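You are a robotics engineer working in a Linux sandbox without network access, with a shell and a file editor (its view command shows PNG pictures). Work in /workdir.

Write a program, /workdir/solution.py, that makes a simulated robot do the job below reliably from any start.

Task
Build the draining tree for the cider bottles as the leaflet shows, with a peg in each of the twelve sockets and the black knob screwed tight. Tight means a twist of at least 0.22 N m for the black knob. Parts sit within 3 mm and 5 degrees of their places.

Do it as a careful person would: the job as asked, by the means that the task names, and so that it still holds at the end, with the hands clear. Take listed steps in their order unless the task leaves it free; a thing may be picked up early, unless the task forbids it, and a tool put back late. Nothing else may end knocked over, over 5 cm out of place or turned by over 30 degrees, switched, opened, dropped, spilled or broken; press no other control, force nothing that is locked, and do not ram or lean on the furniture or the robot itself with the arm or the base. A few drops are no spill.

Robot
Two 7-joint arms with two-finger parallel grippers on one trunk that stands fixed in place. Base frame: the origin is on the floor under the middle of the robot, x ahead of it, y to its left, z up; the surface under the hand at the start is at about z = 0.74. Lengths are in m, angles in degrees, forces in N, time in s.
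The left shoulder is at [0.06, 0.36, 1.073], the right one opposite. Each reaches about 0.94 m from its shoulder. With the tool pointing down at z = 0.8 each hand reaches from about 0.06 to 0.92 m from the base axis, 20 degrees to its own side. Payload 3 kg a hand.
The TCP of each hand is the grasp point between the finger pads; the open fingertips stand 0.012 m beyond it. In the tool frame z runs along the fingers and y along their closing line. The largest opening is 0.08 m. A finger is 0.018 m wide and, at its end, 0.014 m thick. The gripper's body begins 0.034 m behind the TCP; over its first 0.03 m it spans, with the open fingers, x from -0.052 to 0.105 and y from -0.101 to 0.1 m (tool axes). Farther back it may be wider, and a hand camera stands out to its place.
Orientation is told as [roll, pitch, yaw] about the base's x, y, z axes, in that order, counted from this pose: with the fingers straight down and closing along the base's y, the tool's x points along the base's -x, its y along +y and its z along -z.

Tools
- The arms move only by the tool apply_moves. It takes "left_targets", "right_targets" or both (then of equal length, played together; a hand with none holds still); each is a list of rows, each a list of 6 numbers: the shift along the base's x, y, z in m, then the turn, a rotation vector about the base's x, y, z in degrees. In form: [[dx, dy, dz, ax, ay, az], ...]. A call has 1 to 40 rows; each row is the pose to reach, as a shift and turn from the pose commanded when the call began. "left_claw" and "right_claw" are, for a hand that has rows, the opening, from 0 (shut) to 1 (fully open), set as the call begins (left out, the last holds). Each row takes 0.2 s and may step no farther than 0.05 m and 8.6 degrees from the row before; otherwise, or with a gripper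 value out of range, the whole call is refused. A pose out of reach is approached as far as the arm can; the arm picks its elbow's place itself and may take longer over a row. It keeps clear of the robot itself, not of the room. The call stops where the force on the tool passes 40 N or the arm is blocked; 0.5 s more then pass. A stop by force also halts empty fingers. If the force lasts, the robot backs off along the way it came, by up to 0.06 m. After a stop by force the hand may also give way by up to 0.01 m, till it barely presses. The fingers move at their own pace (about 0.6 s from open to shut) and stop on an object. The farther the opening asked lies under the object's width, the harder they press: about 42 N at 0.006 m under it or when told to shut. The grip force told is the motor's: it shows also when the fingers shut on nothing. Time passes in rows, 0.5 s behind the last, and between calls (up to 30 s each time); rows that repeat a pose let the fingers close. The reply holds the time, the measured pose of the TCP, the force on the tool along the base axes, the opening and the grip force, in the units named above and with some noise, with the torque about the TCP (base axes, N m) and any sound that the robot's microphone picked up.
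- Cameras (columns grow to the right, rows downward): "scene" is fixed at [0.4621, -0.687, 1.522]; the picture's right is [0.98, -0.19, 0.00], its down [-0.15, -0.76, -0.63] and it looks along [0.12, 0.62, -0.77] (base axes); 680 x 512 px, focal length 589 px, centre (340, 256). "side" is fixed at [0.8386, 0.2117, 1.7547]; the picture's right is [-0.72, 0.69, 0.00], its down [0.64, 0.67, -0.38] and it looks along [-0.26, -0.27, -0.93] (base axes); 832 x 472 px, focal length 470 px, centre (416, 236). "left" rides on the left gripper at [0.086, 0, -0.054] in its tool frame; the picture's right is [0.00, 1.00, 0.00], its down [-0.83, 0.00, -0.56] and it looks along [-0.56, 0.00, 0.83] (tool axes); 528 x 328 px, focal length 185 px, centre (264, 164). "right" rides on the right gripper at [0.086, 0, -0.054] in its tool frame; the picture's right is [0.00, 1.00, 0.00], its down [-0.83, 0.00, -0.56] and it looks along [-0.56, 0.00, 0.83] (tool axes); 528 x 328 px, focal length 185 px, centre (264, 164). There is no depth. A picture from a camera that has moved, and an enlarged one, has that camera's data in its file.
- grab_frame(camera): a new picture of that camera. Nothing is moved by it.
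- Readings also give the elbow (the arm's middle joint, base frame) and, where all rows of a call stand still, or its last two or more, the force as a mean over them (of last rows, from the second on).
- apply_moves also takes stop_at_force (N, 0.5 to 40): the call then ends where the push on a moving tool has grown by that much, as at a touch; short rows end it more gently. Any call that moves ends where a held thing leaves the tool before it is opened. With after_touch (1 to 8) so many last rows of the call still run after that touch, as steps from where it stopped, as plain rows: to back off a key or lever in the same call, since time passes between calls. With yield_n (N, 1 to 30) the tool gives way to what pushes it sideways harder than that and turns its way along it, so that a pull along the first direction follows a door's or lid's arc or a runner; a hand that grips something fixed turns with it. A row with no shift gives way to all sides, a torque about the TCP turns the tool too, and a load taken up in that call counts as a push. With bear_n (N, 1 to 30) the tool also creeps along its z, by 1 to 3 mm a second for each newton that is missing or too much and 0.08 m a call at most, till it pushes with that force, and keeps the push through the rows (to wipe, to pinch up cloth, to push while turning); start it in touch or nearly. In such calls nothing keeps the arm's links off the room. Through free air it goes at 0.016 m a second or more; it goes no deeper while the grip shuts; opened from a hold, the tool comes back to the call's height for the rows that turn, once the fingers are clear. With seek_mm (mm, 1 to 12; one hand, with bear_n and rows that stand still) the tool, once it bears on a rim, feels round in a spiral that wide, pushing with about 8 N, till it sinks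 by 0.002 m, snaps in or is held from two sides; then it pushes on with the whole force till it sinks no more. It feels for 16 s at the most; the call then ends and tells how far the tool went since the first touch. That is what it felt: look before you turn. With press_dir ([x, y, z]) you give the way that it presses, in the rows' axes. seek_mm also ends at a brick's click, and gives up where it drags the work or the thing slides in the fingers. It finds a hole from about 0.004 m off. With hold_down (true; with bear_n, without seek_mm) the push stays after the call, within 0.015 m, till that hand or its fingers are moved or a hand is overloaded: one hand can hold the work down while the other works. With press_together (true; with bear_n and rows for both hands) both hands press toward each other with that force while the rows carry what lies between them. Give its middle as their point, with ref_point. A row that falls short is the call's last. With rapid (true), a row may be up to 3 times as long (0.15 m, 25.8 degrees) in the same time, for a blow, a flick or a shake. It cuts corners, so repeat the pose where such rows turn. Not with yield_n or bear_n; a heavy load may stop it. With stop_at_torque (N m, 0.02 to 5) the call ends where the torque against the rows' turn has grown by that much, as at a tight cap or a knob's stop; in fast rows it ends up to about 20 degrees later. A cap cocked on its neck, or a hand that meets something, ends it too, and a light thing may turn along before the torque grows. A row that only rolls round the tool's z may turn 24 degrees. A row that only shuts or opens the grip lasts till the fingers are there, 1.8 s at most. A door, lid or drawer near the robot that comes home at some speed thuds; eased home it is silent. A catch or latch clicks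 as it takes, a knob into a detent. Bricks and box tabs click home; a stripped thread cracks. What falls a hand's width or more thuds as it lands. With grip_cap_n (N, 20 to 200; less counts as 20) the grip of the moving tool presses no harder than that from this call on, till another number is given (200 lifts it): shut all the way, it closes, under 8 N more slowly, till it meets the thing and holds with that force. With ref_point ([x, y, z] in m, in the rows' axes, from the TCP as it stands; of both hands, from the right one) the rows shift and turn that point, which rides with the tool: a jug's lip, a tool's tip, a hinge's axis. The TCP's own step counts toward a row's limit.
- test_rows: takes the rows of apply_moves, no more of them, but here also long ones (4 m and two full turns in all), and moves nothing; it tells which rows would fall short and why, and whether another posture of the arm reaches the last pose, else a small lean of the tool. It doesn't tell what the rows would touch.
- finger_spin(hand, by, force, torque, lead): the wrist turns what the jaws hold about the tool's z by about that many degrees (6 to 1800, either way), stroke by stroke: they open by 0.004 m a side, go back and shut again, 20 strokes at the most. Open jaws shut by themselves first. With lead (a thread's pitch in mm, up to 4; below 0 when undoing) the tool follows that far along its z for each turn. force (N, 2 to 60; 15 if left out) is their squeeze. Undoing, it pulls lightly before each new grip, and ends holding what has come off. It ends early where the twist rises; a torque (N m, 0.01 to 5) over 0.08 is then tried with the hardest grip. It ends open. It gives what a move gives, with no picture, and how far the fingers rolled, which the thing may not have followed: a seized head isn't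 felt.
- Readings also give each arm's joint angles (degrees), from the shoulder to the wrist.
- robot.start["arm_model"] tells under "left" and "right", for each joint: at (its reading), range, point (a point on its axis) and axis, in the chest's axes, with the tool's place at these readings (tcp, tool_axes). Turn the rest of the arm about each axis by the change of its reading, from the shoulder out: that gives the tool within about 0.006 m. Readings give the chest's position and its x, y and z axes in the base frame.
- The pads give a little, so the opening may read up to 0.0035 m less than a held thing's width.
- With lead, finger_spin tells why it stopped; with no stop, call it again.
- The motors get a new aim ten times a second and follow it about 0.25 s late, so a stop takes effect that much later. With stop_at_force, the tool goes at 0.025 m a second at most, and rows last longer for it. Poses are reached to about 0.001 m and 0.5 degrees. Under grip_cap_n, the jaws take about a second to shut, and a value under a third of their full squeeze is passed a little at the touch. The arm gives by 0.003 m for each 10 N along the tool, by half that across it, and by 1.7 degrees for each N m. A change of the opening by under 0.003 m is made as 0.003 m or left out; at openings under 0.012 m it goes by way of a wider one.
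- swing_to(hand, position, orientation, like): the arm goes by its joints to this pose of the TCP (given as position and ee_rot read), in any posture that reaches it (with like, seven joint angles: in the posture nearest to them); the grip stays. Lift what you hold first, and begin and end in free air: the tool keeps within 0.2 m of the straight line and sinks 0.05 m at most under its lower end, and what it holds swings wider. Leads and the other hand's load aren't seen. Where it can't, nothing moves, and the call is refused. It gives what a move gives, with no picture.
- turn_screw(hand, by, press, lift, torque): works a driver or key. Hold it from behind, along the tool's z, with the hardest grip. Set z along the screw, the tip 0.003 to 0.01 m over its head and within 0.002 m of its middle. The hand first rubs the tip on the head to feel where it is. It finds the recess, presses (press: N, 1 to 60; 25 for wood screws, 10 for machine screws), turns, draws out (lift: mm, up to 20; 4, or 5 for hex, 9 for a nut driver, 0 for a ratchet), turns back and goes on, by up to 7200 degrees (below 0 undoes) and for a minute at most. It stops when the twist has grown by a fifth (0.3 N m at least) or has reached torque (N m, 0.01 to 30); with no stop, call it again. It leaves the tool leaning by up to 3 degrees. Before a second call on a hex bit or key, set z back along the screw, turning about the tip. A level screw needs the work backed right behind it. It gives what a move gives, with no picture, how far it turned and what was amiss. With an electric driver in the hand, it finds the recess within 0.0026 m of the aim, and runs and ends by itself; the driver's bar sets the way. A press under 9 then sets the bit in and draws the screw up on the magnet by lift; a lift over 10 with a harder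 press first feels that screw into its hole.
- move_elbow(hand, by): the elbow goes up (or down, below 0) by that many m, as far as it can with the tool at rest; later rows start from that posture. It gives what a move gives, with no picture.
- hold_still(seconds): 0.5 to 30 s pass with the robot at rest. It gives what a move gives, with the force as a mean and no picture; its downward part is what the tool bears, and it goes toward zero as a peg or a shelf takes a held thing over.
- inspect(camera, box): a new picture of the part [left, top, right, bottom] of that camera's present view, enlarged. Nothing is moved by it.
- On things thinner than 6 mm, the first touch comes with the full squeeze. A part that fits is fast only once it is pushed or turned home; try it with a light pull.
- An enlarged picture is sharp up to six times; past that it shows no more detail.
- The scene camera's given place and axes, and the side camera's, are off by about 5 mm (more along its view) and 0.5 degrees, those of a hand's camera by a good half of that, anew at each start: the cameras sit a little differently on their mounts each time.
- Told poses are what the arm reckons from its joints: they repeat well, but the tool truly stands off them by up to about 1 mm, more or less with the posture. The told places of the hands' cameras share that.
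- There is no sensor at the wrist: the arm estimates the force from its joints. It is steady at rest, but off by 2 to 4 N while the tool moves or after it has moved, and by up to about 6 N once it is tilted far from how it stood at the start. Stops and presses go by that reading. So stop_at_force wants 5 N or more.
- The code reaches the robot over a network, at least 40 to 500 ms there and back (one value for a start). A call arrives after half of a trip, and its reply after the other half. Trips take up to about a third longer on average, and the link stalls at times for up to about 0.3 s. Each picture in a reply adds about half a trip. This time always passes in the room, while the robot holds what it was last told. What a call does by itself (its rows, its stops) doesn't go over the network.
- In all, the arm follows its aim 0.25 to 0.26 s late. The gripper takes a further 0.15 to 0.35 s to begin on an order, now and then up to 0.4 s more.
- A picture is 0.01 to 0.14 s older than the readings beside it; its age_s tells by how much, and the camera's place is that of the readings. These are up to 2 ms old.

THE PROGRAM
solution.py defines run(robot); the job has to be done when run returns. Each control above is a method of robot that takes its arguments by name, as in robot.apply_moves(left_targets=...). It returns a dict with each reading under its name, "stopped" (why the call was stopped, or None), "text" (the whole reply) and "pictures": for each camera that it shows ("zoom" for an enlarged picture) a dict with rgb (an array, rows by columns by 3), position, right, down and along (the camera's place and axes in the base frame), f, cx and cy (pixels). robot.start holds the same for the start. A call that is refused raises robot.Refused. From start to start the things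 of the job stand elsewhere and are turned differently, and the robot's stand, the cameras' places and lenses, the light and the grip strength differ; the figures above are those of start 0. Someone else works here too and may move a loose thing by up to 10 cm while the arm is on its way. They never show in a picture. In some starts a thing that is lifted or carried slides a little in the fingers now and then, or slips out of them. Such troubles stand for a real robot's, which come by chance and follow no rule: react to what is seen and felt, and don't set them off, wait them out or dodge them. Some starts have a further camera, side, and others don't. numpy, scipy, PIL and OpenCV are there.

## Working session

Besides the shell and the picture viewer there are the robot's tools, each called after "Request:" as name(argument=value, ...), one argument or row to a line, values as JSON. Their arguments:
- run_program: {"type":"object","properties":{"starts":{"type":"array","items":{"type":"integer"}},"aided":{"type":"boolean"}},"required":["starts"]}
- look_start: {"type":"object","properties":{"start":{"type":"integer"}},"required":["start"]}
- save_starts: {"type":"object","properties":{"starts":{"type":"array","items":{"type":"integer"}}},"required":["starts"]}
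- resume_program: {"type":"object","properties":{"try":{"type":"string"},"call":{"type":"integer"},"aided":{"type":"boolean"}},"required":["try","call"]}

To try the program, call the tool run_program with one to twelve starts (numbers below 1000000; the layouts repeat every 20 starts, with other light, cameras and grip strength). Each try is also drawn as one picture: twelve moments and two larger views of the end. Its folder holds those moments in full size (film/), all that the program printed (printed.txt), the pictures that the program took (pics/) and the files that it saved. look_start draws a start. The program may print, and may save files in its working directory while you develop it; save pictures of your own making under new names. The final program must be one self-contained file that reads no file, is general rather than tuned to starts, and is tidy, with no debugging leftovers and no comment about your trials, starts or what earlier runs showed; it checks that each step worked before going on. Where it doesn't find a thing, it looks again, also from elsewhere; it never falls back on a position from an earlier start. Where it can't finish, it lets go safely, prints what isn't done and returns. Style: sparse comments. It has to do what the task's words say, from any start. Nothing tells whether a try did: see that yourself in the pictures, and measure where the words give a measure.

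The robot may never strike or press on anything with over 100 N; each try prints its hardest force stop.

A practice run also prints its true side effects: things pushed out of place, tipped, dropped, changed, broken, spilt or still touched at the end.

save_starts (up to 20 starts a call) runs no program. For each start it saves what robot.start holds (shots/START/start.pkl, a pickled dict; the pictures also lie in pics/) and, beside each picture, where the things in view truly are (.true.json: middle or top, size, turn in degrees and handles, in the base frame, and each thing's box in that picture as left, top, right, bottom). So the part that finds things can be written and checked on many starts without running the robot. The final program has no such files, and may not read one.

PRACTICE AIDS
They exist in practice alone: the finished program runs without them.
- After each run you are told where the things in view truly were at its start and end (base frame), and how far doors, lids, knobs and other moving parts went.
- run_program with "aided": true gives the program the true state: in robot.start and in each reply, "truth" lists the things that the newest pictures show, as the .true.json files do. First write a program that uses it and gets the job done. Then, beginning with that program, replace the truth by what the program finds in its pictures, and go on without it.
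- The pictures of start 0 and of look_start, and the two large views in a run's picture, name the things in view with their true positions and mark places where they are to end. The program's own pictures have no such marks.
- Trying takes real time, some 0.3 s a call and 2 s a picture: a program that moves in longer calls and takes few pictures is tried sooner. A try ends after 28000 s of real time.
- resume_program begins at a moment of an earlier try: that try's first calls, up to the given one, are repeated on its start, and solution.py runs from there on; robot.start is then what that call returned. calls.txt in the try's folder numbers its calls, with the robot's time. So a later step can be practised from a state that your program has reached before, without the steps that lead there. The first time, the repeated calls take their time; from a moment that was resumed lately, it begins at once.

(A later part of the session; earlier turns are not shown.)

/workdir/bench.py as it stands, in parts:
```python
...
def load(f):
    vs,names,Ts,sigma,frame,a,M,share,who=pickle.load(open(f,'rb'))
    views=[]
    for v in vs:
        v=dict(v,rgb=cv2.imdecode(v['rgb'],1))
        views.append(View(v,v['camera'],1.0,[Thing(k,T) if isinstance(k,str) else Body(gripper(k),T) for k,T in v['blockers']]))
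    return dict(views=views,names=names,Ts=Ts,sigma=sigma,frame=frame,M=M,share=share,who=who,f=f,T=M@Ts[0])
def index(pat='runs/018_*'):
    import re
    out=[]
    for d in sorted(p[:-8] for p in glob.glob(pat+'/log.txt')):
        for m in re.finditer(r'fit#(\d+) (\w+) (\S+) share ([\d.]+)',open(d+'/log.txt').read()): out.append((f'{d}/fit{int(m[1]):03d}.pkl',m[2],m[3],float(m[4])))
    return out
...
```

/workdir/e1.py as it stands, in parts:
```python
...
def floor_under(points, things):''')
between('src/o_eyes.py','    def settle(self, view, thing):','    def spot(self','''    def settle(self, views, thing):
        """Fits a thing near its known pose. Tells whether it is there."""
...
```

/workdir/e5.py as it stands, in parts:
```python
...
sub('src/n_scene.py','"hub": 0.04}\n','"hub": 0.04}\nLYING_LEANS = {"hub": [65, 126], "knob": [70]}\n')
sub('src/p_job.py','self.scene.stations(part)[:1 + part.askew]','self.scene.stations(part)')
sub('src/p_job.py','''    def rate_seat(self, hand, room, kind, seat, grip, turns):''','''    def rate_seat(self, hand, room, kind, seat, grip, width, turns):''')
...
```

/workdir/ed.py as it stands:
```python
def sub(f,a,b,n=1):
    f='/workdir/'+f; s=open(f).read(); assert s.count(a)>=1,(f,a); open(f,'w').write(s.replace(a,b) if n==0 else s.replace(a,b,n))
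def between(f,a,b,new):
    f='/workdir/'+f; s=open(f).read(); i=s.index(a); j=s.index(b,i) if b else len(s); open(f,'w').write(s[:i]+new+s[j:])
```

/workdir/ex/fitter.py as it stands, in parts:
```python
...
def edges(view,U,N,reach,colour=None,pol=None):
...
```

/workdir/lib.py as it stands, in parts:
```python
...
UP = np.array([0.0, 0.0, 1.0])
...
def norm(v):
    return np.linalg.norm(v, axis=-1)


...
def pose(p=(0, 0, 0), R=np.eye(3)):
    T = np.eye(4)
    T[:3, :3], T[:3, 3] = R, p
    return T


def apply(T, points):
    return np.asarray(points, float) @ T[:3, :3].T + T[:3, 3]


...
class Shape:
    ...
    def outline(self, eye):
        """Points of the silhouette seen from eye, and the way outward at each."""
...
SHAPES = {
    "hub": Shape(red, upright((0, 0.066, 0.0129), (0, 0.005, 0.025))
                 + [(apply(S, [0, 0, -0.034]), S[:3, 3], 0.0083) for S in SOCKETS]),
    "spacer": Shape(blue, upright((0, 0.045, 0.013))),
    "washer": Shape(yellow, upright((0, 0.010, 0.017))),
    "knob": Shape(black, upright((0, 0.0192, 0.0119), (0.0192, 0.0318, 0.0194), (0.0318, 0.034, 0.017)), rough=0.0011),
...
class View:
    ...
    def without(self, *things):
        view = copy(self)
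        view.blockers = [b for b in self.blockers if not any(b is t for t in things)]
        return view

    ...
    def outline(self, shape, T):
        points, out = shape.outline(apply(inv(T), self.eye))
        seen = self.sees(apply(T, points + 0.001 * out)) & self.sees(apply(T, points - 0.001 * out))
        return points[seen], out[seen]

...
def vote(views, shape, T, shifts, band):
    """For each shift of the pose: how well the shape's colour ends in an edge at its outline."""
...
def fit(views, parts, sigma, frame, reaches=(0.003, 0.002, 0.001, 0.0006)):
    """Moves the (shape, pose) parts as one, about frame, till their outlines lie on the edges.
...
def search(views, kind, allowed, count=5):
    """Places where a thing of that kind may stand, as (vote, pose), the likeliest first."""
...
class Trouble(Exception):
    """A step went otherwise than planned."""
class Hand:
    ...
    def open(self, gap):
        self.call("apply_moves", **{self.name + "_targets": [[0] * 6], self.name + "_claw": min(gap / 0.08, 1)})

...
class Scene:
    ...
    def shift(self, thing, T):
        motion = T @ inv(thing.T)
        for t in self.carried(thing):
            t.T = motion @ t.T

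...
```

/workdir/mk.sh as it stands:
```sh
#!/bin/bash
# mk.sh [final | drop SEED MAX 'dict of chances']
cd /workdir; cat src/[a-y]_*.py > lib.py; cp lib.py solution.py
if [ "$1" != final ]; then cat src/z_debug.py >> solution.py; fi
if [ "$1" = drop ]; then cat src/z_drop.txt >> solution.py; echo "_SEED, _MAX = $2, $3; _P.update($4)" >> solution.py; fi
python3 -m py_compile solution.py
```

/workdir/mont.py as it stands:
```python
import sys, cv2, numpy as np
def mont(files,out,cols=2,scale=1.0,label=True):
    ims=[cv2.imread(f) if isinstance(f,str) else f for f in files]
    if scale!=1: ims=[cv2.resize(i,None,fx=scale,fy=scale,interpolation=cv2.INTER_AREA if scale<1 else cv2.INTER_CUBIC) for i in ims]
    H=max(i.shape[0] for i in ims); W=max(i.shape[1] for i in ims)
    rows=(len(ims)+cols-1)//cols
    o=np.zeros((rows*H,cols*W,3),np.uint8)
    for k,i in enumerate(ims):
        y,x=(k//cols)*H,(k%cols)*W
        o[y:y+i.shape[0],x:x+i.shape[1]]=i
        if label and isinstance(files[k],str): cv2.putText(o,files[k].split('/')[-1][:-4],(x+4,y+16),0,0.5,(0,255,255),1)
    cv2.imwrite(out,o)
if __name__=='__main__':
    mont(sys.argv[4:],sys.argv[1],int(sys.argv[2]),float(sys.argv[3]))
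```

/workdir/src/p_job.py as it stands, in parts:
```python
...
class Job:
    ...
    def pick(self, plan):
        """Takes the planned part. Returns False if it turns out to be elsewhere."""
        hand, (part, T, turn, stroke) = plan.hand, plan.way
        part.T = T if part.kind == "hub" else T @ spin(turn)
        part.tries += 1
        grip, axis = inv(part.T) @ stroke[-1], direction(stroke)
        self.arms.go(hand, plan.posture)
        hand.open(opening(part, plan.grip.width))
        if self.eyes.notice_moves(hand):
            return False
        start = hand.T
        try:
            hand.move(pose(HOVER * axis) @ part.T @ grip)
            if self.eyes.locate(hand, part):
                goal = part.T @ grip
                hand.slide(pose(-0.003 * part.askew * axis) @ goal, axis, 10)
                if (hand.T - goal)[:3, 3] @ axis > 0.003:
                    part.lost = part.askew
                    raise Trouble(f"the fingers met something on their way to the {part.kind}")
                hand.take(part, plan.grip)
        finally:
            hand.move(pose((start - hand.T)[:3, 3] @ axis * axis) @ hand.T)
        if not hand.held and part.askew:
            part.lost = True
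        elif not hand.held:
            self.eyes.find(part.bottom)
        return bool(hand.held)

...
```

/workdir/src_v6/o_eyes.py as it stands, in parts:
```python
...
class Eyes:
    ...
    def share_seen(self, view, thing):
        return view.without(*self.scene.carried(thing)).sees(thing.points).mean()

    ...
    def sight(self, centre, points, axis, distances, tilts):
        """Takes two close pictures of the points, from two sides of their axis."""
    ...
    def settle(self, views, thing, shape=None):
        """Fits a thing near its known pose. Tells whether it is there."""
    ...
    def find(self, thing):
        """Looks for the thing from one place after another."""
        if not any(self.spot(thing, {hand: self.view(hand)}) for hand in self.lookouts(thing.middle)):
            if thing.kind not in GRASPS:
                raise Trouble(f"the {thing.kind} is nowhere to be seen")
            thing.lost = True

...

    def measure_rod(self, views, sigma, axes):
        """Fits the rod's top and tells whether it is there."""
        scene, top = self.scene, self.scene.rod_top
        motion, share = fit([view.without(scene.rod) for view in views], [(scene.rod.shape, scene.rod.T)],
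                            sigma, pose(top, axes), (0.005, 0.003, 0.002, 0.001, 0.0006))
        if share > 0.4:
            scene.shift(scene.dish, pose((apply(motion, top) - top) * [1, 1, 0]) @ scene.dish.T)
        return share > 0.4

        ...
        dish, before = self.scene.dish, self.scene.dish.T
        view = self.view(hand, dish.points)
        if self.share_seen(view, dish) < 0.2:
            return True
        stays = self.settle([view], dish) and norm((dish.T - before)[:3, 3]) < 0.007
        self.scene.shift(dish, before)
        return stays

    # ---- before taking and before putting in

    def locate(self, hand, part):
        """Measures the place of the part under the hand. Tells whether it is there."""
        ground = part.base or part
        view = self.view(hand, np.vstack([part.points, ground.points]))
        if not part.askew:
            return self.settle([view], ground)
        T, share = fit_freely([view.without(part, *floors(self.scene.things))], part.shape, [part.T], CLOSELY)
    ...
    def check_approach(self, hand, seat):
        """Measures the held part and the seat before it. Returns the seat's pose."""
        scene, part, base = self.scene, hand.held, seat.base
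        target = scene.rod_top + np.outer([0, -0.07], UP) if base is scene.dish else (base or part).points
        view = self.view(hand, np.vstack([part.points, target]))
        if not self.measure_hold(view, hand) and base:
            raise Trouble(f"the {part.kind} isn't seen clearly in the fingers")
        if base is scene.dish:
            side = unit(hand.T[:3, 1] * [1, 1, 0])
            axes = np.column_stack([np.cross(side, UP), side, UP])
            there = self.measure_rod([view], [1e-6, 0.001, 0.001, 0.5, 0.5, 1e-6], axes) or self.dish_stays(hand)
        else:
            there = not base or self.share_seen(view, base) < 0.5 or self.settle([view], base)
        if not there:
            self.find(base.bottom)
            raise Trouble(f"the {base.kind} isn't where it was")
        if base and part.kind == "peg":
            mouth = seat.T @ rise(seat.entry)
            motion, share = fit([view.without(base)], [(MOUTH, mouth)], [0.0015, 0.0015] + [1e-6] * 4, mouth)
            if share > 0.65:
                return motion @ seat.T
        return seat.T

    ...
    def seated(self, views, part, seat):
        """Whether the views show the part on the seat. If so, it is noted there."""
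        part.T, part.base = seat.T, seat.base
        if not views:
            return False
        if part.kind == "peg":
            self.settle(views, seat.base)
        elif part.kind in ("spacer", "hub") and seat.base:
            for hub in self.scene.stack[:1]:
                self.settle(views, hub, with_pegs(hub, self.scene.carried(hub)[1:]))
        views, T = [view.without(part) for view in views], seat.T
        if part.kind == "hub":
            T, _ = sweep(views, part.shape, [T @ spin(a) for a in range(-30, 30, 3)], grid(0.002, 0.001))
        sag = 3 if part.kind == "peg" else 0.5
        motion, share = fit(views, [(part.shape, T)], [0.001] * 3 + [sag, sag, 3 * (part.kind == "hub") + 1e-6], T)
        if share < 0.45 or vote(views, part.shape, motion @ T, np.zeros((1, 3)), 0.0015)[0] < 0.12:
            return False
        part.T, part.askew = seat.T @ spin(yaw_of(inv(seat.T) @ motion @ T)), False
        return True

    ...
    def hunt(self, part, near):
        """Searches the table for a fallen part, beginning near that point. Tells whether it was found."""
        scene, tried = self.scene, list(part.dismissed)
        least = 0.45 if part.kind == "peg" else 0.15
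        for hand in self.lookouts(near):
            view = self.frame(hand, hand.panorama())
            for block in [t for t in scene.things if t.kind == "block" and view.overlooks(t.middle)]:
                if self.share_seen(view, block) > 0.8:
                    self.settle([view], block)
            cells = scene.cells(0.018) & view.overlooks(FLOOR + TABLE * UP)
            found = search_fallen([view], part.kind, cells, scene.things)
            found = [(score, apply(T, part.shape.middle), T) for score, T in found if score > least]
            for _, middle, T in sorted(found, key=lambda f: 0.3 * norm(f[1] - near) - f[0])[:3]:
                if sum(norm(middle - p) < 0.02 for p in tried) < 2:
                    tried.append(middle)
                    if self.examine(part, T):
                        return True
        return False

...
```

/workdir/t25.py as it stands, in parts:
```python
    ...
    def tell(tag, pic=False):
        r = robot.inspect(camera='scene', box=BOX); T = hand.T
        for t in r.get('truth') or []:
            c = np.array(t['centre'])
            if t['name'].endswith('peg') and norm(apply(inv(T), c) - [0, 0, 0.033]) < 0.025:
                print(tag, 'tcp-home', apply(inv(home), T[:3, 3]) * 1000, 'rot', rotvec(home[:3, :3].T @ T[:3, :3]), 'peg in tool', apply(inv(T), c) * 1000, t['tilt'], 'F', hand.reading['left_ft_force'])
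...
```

View /workdir/v/a.png

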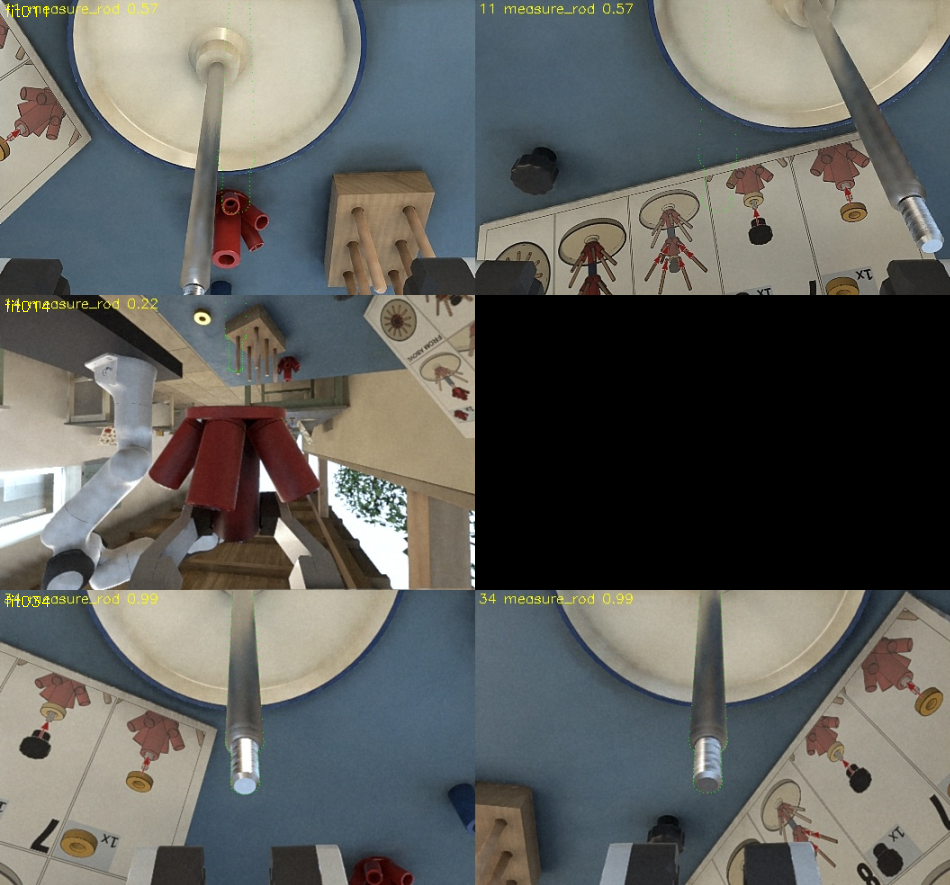

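```bash
cd /workdir && python3 - <<'E'
from ed import *
between('src/o_eyes.py','    def measure_rod(','    # ---- before taking and before putting in','''    def measure_rod(self, views, sigma, axes, least):
        """Fits the rod's top. Tells whether it is there, going by the share of its outline that lies on edges."""
        scene, top = self.scene, self.scene.rod_top
        motion, share = fit([view.without(scene.rod) for view in views], [(scene.rod.shape, scene.rod.T)],
                            sigma, pose(top, axes), (0.005, 0.003, 0.002, 0.001, 0.0006))
        if share > least:
            scene.shift(scene.dish, pose((apply(motion, top) - top) * [1, 1, 0]) @ scene.dish.T)
        return share > least

    def locate_rod(self):
        for _ in range(3):
            top = self.scene.rod_top
            views = self.sight(top, top + np.outer([0.002, -0.06], UP), UP, (0.035, 0.06), (0,))
            if self.measure_rod(views, [0.003, 0.003, 0.001, 0.5, 0.5, 1e-6], np.eye(3), 0.7):
                self.scene.rod_measured = True
                return
            self.find(self.scene.dish)
        raise Trouble("the rod isn't seen clearly")

    def dish_stays(self, hand):
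        """Where the rod wasn't made out: whether the dish is where it was, as far as the hand's camera can tell."""
        dish, rod, before = self.scene.dish, self.scene.rod, self.scene.dish.T
        view = self.view(hand, np.vstack([dish.points, rod.points]))
        if self.share_seen(view, dish) < 0.2:
            return len(view.without(rod).outline(rod.shape, rod.T)[0]) < 12
        stays = self.settle([view], dish) and norm((dish.T - before)[:3, 3]) < 0.007
        self.scene.shift(dish, before)
        return stays

''')
sub('src/o_eyes.py','''[1e-6, 0.001, 0.001, 0.5, 0.5, 1e-6], axes) or''','''[1e-6, 0.001, 0.001, 0.5, 0.5, 1e-6], axes, 0.4) or''')
E
cat bench.py | head -40; python3 - <<'E'
import re,glob,numpy as np
for f in sorted(glob.glob('/workdir/runs/0*/log.txt')):
    L=open(f).read().split('\n'); dish=None
    for i,l in enumerate(L):
        m=re.search(r'rod share 0.[89]\S* .* at\[(.*?)\]',l)
        if m: dish=np.array([float(x) for x in m.group(1).split()])
        if 'left the tool' in l and not any('DROP' in x for x in L[max(0,i-2):i+3]):
            m=re.search(r' p\[(.*?)\]',l); p=np.array([float(x) for x in m.group(1).split()]) if m else None
            w=next((x for x in L[i:i+4] if 'TROUBLE' in x),'')
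            print(f[14:-8],l.split()[2],w[w.find(']')+2:][:28],None if p is None or dish is None else (round(np.linalg.norm((p-dish)[:2])),round(p[2])))
E
```

```text
import pickle,glob,sys,time,importlib
import lib as L
from lib import *
np.set_printoptions(precision=2,suppress=True,linewidth=200)
def load(f):
    vs,names,Ts,sigma,frame,a,M,share,who=pickle.load(open(f,'rb'))
    views=[]
    for v in vs:
        v=dict(v,rgb=cv2.imdecode(v['rgb'],1))
        views.append(View(v,v['camera'],1.0,[Thing(k,T) if isinstance(k,str) else Body(gripper(k),T) for k,T in v['blockers']]))
    return dict(views=views,names=names,Ts=Ts,sigma=sigma,frame=frame,M=M,share=share,who=who,f=f,T=M@Ts[0])
def index(pat='runs/018_*'):
    import re
    out=[]
    for d in sorted(p[:-8] for p in glob.glob(pat+'/log.txt')):
        for m in re.finditer(r'fit#(\d+) (\w+) (\S+) share ([\d.]+)',open(d+'/log.txt').read()): out.append((f'{d}/fit{int(m[1]):03d}.pkl',m[2],m[3],float(m[4])))
    return out
def draw(view,parts,text='',scale=1):
    im=np.clip(view.rgb,0,255)[:,:,::-1].astype(np.uint8).copy()
    for k,(sh,T) in enumerate(parts):
        for u in view.project(apply(T,view.outline(sh,T)[0])): cv2.circle(im,(int(u[0]),int(u[1])),1,[(0,255,0),(255,0,255),(0,255,255)][k%3],-1)
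    cv2.putText(im,text,(3,16),0,0.55,(0,255,255),2); return im
if __name__=='__main__':
    I=index(); from collections import defaultdict
    g=defaultdict(list)
    for f,who,n,s in I: g[who,n].append(s)
    for k,v in g.items(): print(k,len(v),np.percentile(v,[0,5,25,50,100]))
018_start37 apply_moves pick: TROUBLE the hub isn't  (367, 874)
018_start43 swing_to bring: TROUBLE the arm was s (147, 887)
020_start43 swing_to bring: TROUBLE the hub has s (115, 1006)
025_start9 apply_moves pick: TROUBLE the washer has (230, 889)
026_start53 apply_moves pick: TROUBLE the spacer has (358, 854)
027_start16 apply_moves pick: TROUBLE the knob has s (240, 850)
030_start57 apply_moves pick: TROUBLE the hub has sl (311, 882)
030_start59 apply_moves pick: TROUBLE the spacer has (396, 889)
030_start62 swing_to bring: TROUBLE the peg has s (205, 1100)
036_start15 apply_moves pick: TROUBLE the hub has sl None
036_start6 apply_moves pick: TROUBLE the washer has (294, 823)
```

```bash
cd /workdir && ./mk.sh && grep -h -A2 -B2 "rod share 0.00" runs/027_start4/log.txt runs/025_start12/log.txt | cut -c1-150 | head -24; python3 - <<'E'
from bench import *
for f in ['runs/027_start4/fit020.pkl','runs/027_start4/fit067.pkl','runs/025_start12/fit020.pkl','runs/025_start3/fit021.pkl','runs/036_start15/fit014.pkl','runs/036_start15/fit029.pkl']:
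    try: d=load(f)
    except Exception as e: print(f,e); continue
    v=d['views'][0]; print(f,len(v.outline(SHAPES['rod'],d['Ts'][0])[0]),v.f)
E
```

```text
[89|60]   grip gap 0.0249
[96|64]   fit#19 measure_hold hub share 0.85 d[ 0.9 -0.5  0.1] r[-0.1 -0.1  0. ] at[592.5   9.6 996.8] L0 truth[-0.6  0.5 -1.2] dyaw -0.2
[96|64]   fit#20 measure_rod rod share 0.00 d[0. 0. 0.] r[ 0.  0. -0.] at[591.2   9.4 740. ] L0 truth[0.2 0.4 0. ]
[96|65] bring last 0 q[  36.    7.    4.  127. -118.   45.  -42.] gap 0.0249 cpu 0.4
[99|68]   left apply_moves stopped in row 20 (left hand): the force on the tool changed by as much as   p[591.4   9.2 826.5] gap 0.0244
--
[362|241]   grip gap 0.0246
[367|245]   fit#66 measure_hold hub share 0.93 d[-0.2  0.  -0.2] r[-0.   0.1  0.1] at[591.4  10.  997. ] L0 truth[ 1.4 -0.9 -0. ] dyaw -0.4
[367|245]   fit#67 measure_rod rod share 0.00 d[-0.  -0.6  0. ] r[-0.1  0.  -0. ] at[591.4   9.2 740. ] L0 truth[0.5 0.4 0. ]
[367|246]   fit#68 settle dish share 0.95 d[-0.9 -0.4 -0. ] r[ 0.   0.1 -0. ] at[590.6   8.  740. ] L0 truth[-0.2 -1.  -0. ]
[367|246] bring last 4 q[35. 18.  0. 97.  0. 65. 38.] gap 0.0246 cpu 0.5
--
[118|65]   fit#19 measure_hold hub share 0.72 d[-9.1  5.5 -7.2] r[ 8.2 14.3 -0. ] at[656.1   4.9 989.8] L16 truth[-5.5 -2.  -7.6] dyaw 4.0
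[118|65] SLID hub [-7.8 -0.2  7.9] [  0.  -16.5   0. ] n134 0.39 0.19 0.34 0.30 0.41 0.44 0.13 0.15 0.12
[118|65]   fit#20 measure_rod rod share 0.00 d[0. 0. 0.] r[0. 0. 0.] at[667.4   5.4 740. ] L0 truth[-0.6 -0.6  0. ]
[126|69]   fit#21 measure_hold hub share 0.82 d[ 1.1 -0.4 -1.4] r[0.1 0.1 0. ] at[668.3   5.4 996.1] L0 truth[-0.6 -1.5 -9.9] dyaw 2.9
[126|69]   fit#22 measure_rod rod share 0.00 d[0. 0. 0.] r[0. 0. 0.] at[667.4   5.4 740. ] L0 truth[-0.6 -0.6  0. ]
[126|70] bring last 0 q[  37.   17.    1.  119. -133.   58.  -31.] gap 0.0255 cpu 6.0
[129|73]   left apply_moves stopped in row 3 (left hand): the force on the tool changed by as much as w  p[ 658.     4.7 1031. ] gap 0.0255
--
[601|348]   grip gap 0.0253
[609|351]   fit#79 measure_hold spacer share 1.00 d[ 0.5 -0.   0.2] r[-0. -0.  0.] at[666.9   5.8 997.3] L0 truth[-1.1 -1.3 -0.2]
[609|351]   fit#80 measure_rod rod share 0.00 d[ 0. -0.  0.] r[ 0.  0. -0.] at[667.2   5.8 740. ] L0 truth[-0.8 -0.2  0. ]
[609|352]   fit#81 settle dish share 0.92 d[ 0.1  0.9 -0. ] r[-0.  0.  0.] at[667.3   6.7 740. ] L0 truth[-0.7  0.7 -0. ]
runs/027_start4/fit020.pkl 0 337.0
runs/027_start4/fit067.pkl 16 322.9
runs/025_start12/fit020.pkl 0 333.5
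runs/025_start3/fit021.pkl 0 294.3
runs/036_start15/fit014.pkl 49 185.1
runs/036_start15/fit029.pkl 49 185.1
```

```bash
cd /workdir && sed -i 's/rod.shape, rod.T)\[0\]) < 12/rod.shape, rod.T)[0]) < 25/' src/o_eyes.py && ./mk.sh && python3 - <<'E'
from bench import *
from collections import defaultdict
g=defaultdict(list)
for f,who,n,s in index('runs/03[56]_*'): g[who,n].append((s,f[5:-4].replace('_start','/').replace('/fit','#')))
for k,v in sorted(g.items()):
    if k[0] in('panorama','examine'): continue
    v.sort(); print(k,len(v),np.percentile([x[0] for x in v],[5,25,50]),' '.join(f'{s}:{f}' for s,f in v[:5]))
E
```

```text
('check_approach', 'hub+') 265 [0.72 0.87 0.95] 0.0:036/0#127 0.0:036/13#106 0.0:036/3#058 0.35:036/5#112 0.52:035/65#078
('locate', 'hub') 1 [0.95 0.95 0.95] 0.95:036/15#021
('locate', 'knob') 6 [0.57 0.7  0.81] 0.54:036/15#098 0.67:036/2#115 0.79:036/15#106 0.84:036/2#109 0.9:036/15#112
('locate', 'peg') 6 [0.74 0.95 0.97] 0.67:036/0#113 0.94:036/3#056 0.97:036/13#104 0.98:036/0#125 0.98:036/5#086
('measure_hold', 'hub') 47 [0.79 0.85 0.9 ] 0.72:036/15#028 0.77:035/74#059 0.77:036/8#013 0.82:035/79#013 0.83:035/69#013
('measure_hold', 'knob') 32 [0.59 0.91 0.97] 0.52:036/2#101 0.54:036/15#099 0.63:036/2#099 0.66:036/2#084 0.69:036/2#085
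('measure_hold', 'peg') 266 [0.68 0.81 0.87] 0.41:036/0#119 0.49:036/0#116 0.51:035/65#076 0.52:036/0#114 0.61:036/9#024
('measure_hold', 'spacer') 22 [0.81 0.9  0.94] 0.8:035/75#054 0.81:036/8#056 0.84:035/64#054 0.88:035/72#054 0.89:036/2#056
('measure_hold', 'washer') 20 [1. 1. 1.] 0.97:036/3#073 1.0:035/64#064 1.0:035/65#066 1.0:035/67#064 1.0:035/69#066
('measure_rod', 'rod') 146 [0.5  0.73 0.83] 0.22:036/15#014 0.24:036/15#029 0.32:036/15#032 0.4:036/15#016 0.47:035/70#060
('mount_from_pads', 'pads') 44 [0.99 1.   1.  ] 0.95:035/72#002 0.99:035/67#002 0.99:035/70#001 0.99:035/73#002 0.99:035/79#002
('seated', 'hub') 65 [0.   0.   0.85] 0.0:035/64#015 0.0:035/65#015 0.0:035/67#015 0.0:035/69#015 0.0:035/70#015
('seated', 'knob') 28 [0.22 0.81 0.89] 0.08:036/15#100 0.19:036/15#101 0.27:036/2#102 0.28:036/2#086 0.29:036/2#103
('seated', 'peg') 271 [0.46 0.62 0.84] 0.3:036/0#129 0.34:035/69#104 0.35:035/71#021 0.37:035/71#091 0.39:035/69#096
('seated', 'spacer') 21 [0.85 0.95 0.97] 0.79:036/15#080 0.85:035/74#057 0.9:035/75#057 0.92:035/73#057 0.94:035/71#061
('seated', 'washer') 19 [0.96 0.97 0.99] 0.95:035/70#066 0.96:035/76#066 0.97:035/74#066 0.97:035/75#066 0.97:036/0#066
('settle', 'block') 450 [0.77 0.85 0.9 ] 0.51:035/71#017 0.66:035/69#107 0.68:036/13#017 0.69:036/15#149 0.72:036/13#111
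('settle', 'dish') 23 [0.95 0.98 0.99] 0.87:036/6#003 0.95:036/5#003 0.98:035/64#003 0.98:035/75#003 0.98:036/1#003
('settle', 'hub') 598 [0.68 0.78 0.85] 0.0:035/71#078 0.45:035/71#029 0.51:036/0#128 0.53:035/71#022 0.55:036/6#112
('settle', 'hub+') 41 [0.53 0.59 0.68] 0.3:036/8#063 0.43:035/73#061 0.53:035/67#061 0.55:036/13#061 0.55:036/3#070
('settle', 'knob') 55 [0.43 0.81 0.86] 0.38:036/2#096 0.41:036/2#092 0.42:036/2#090 0.43:036/2#088 0.45:036/2#094
('settle', 'spacer') 44 [0.8  0.89 0.97] 0.78:035/70#008 0.78:035/74#008 0.8:035/73#008 0.82:035/64#008 0.82:035/75#008
('settle', 'washer') 43 [0.7  0.81 0.92] 0.62:035/67#063 0.66:036/8#065 0.7:036/1#009 0.7:036/6#009 0.75:035/71#009
```

```bash
cd /workdir && grep -h -A14 "^\[522|296\] set_down" runs/036_start2/log.txt | cut -c1-150;  grep -h -B12 "^\[522|296\] set_down" runs/036_start2/log.txt | cut -c1-150; python3 mont.py v/a.png 2 0.9 runs/035_start71/fit017.jpg runs/036_start2/fit085.jpg runs/036_start2/fit088.jpg runs/036_start2/fit099.jpg
```

```text
[522|296] set_down  cpu 7.2
[522|296] plan knob to dish right cost 1.12 tilt 0 lean 0 h 22 w 39 at[502.9 116.6 740. ] q[ 42.  30.   6. 104.  -4.  46. -85.] cpu 1.1
[528|301]   fit#88 settle knob share 0.43 d[-0.4 -0.9 -0. ] r[-0.  0. -0.] at[505.3 115.5 740. ] L0
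[537|307]   fit#89 settle knob share 0.64 d[-0.9  0.6 -0. ] r[-0. -0. -0.] at[507. 117. 740.] L0
[537|307] find knob cpu 0.4
[537|307] pick again cpu 0.6
[537|307] plan knob to dish left cost 1.87 tilt 0 lean 0 h 22 w 39 at[507. 117. 740.] q[ 28.  10.   0. 136.  -0.  34.  44.] cpu 0.8
[544|312]   fit#90 settle knob share 0.42 d[-1.3 -0.2 -0. ] r[-0. -0.  0.] at[505.8 116.5 740. ] L0
[548|316]   fit#91 settle knob share 0.65 d[-1.2  1.4  0. ] r[ 0. -0. -0.] at[506.7 117.4 740. ] L0
[548|316] find knob cpu 0.3
[548|316] pick again cpu 0.6
[548|316] plan knob to dish left cost 2.37 tilt 0 lean 0 h 22 w 39 at[506.7 117.4 740. ] q[ 28.  10.   0. 136.  -0.  34.  44.] cpu 0.7
[554|321]   fit#92 settle knob share 0.41 d[-0.5 -0.9 -0. ] r[ 0. -0.  0.] at[506.4 116.4 740. ] L0
[559|325]   fit#93 settle knob share 0.66 d[-0.4  0.2  0. ] r[ 0. -0. -0.] at[507.5 116.8 740. ] L0
[559|325] find knob cpu 0.4
[473|271] plan NONE to table105 cpu 0.5
[473|271] plan ASKEW knob to - right cost 3.96 tilt 50 lean 25 h 22 w 39 at[659.2 -31.4 758.9] q[ 24.  23.   5. 127.  30.   6. -40.] cpu 5.4
[488|277]   fit#83 locate knob share 0.92 d[-0.5  0.6 -0.7] r[ 0.1  0.  -0. ] at[659.6 -30.6 759.3] L69
[492|279]   grip gap 0.0413
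[501|283]   fit#84 measure_hold knob share 0.66 d[-2.9  3.5 -5.2] r[5.9 5.6 0. ] at[500.  120.2 772.2] L8
[501|283] SLID knob [-5.  -0.3  3.2] [ 0.  -8.1 -0. ] n134 0.42 0.34 0.41 0.22 0.23 0.23 0.14 0.14 0.00
[506|285]   fit#85 measure_hold knob share 0.69 d[0.2 0.3 0.1] r[ 0.2  0.2 -0. ] at[502.3 116.2 778.4] L1
[506|285] bring last 0 q[ 59.  53.  -2.  80. -40.  78. -41.] gap 0.0413 cpu 4.7
[508|288]   right apply_moves stopped in row 10 (right hand): the force on the tool changed by as much as  p[503.7 113.6 763.7] gap 0.0413
[511|288] feed left -4.8 F[-4.6, 2.9, 2.9] cpu 0.0
[514|291]   fit#86 seated knob share 0.28 d[ 0.4  0.3 -0.1] r[-0.   0.1 -0. ] at[503.3 116.8 739.9] L0
[522|296]   fit#87 seated knob share 0.48 d[ 0.9 -0.1 -0.3] r[ 0.1  0.1 -0. ] at[503.8 116.3 739.7] L0
[522|296] set_down  cpu 7.2
```

View /workdir/v/a.png

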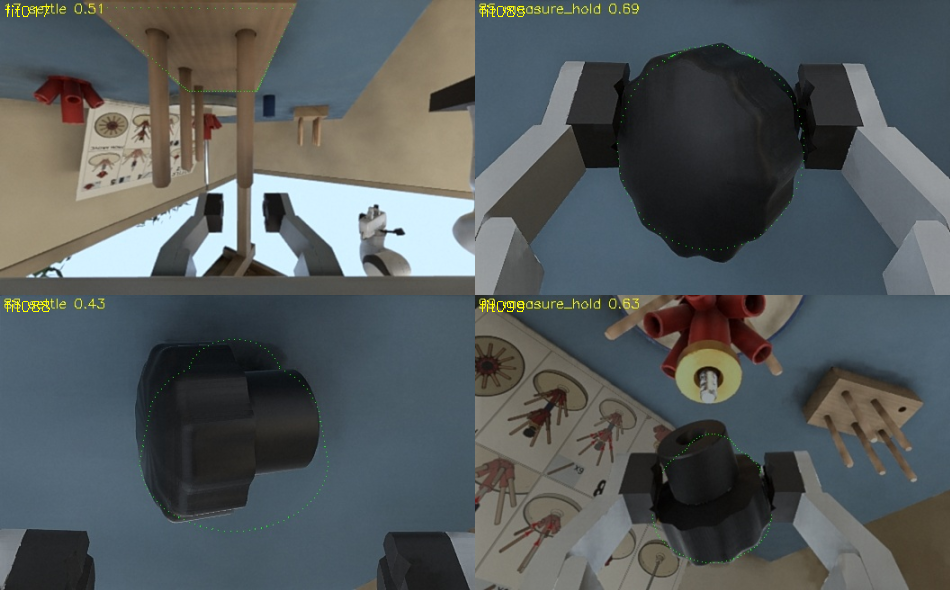

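```bash
cd /workdir && python3 - <<'E'
from bench import *
from collections import defaultdict
g=defaultdict(list)
for f,who,n,s in index('runs/02[56]_*')+index('runs/03[05]_*'): g[who,n].append((s,f[5:-4].replace('_start','/').replace('/fit','#')))
for k,v in sorted(g.items()):
    if k[0] in('settle','seated') and k[1] in('knob','spacer','washer','dish','block'):
        v.sort(); print(k,len(v),np.percentile([x[0] for x in v],[5,25,50]),' '.join(f'{s}:{f}' for s,f in v[:7]))
E
```

```text
('seated', 'knob') 42 [0.81 0.85 0.89] 0.07:025/5#063 0.79:026/51#064 0.81:030/61#064 0.82:026/52#068 0.83:026/45#069 0.83:035/69#072 0.83:035/79#070
('seated', 'spacer') 45 [0.79 0.92 0.97] 0.0:030/59#074 0.37:025/2#059 0.78:030/56#051 0.81:030/61#051 0.83:026/45#056 0.84:030/62#064 0.85:035/74#057
('seated', 'washer') 42 [0.93 0.97 0.99] 0.9:026/48#060 0.92:025/6#062 0.93:026/46#060 0.95:025/5#060 0.95:035/70#066 0.96:030/57#066 0.96:035/76#066
('settle', 'block') 661 [0.7  0.83 0.89] 0.51:035/71#017 0.53:025/0#094 0.53:030/59#019 0.53:030/63#032 0.55:026/47#032 0.55:026/47#048 0.58:025/12#045
('settle', 'dish') 48 [0.71 0.96 0.98] 0.7:025/12#003 0.71:025/11#003 0.71:025/3#003 0.72:025/0#003 0.74:025/7#003 0.77:025/10#003 0.81:025/9#003
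('settle', 'knob') 88 [0.78 0.84 0.88] 0.53:026/46#010 0.65:025/6#010 0.65:030/66#010 0.77:026/52#010 0.78:030/57#010 0.79:030/62#010 0.8:025/7#010
('settle', 'spacer') 94 [0.79 0.9  0.96] 0.06:030/63#047 0.08:030/62#058 0.76:025/9#008 0.78:035/70#008 0.78:035/74#008 0.8:025/3#053 0.8:026/47#008
('settle', 'washer') 93 [0.65 0.81 0.93] 0.0:026/44#059 0.13:026/50#057 0.62:035/67#063 0.63:025/0#009 0.63:026/46#009 0.66:030/59#009 0.67:025/6#009
```

```bash
cd /workdir && python3 - <<'E'
from ed import *
sub('src/o_eyes.py','''        if share < 0.45 or vote(''','''        least = 0.45 if part.kind in ("peg", "hub") else 0.62
        if share < least or vote(''')
sub('src/p_job.py','''        if not hand.held and part.askew:
''','''        if not hand.held and (part.askew or not part.base and part.tries > 1):
''')
E
./mk.sh; export OMP_NUM_THREADS=1 OPENBLAS_NUM_THREADS=1; (python3 mock.py 8 > m0.out 2>&1 & python3 mock.py 9 > m1.out 2>&1; wait; cat m0.out m1.out)
```

```text
8  hub spacer hub washer knob pegs [6, 6] stagger 0.0 t=574 [574|342] real 92 cpu 92
9  hub spacer hub washer knob pegs [6, 6] stagger 0.1 t=575 [575|343] real 100 cpu 97
```

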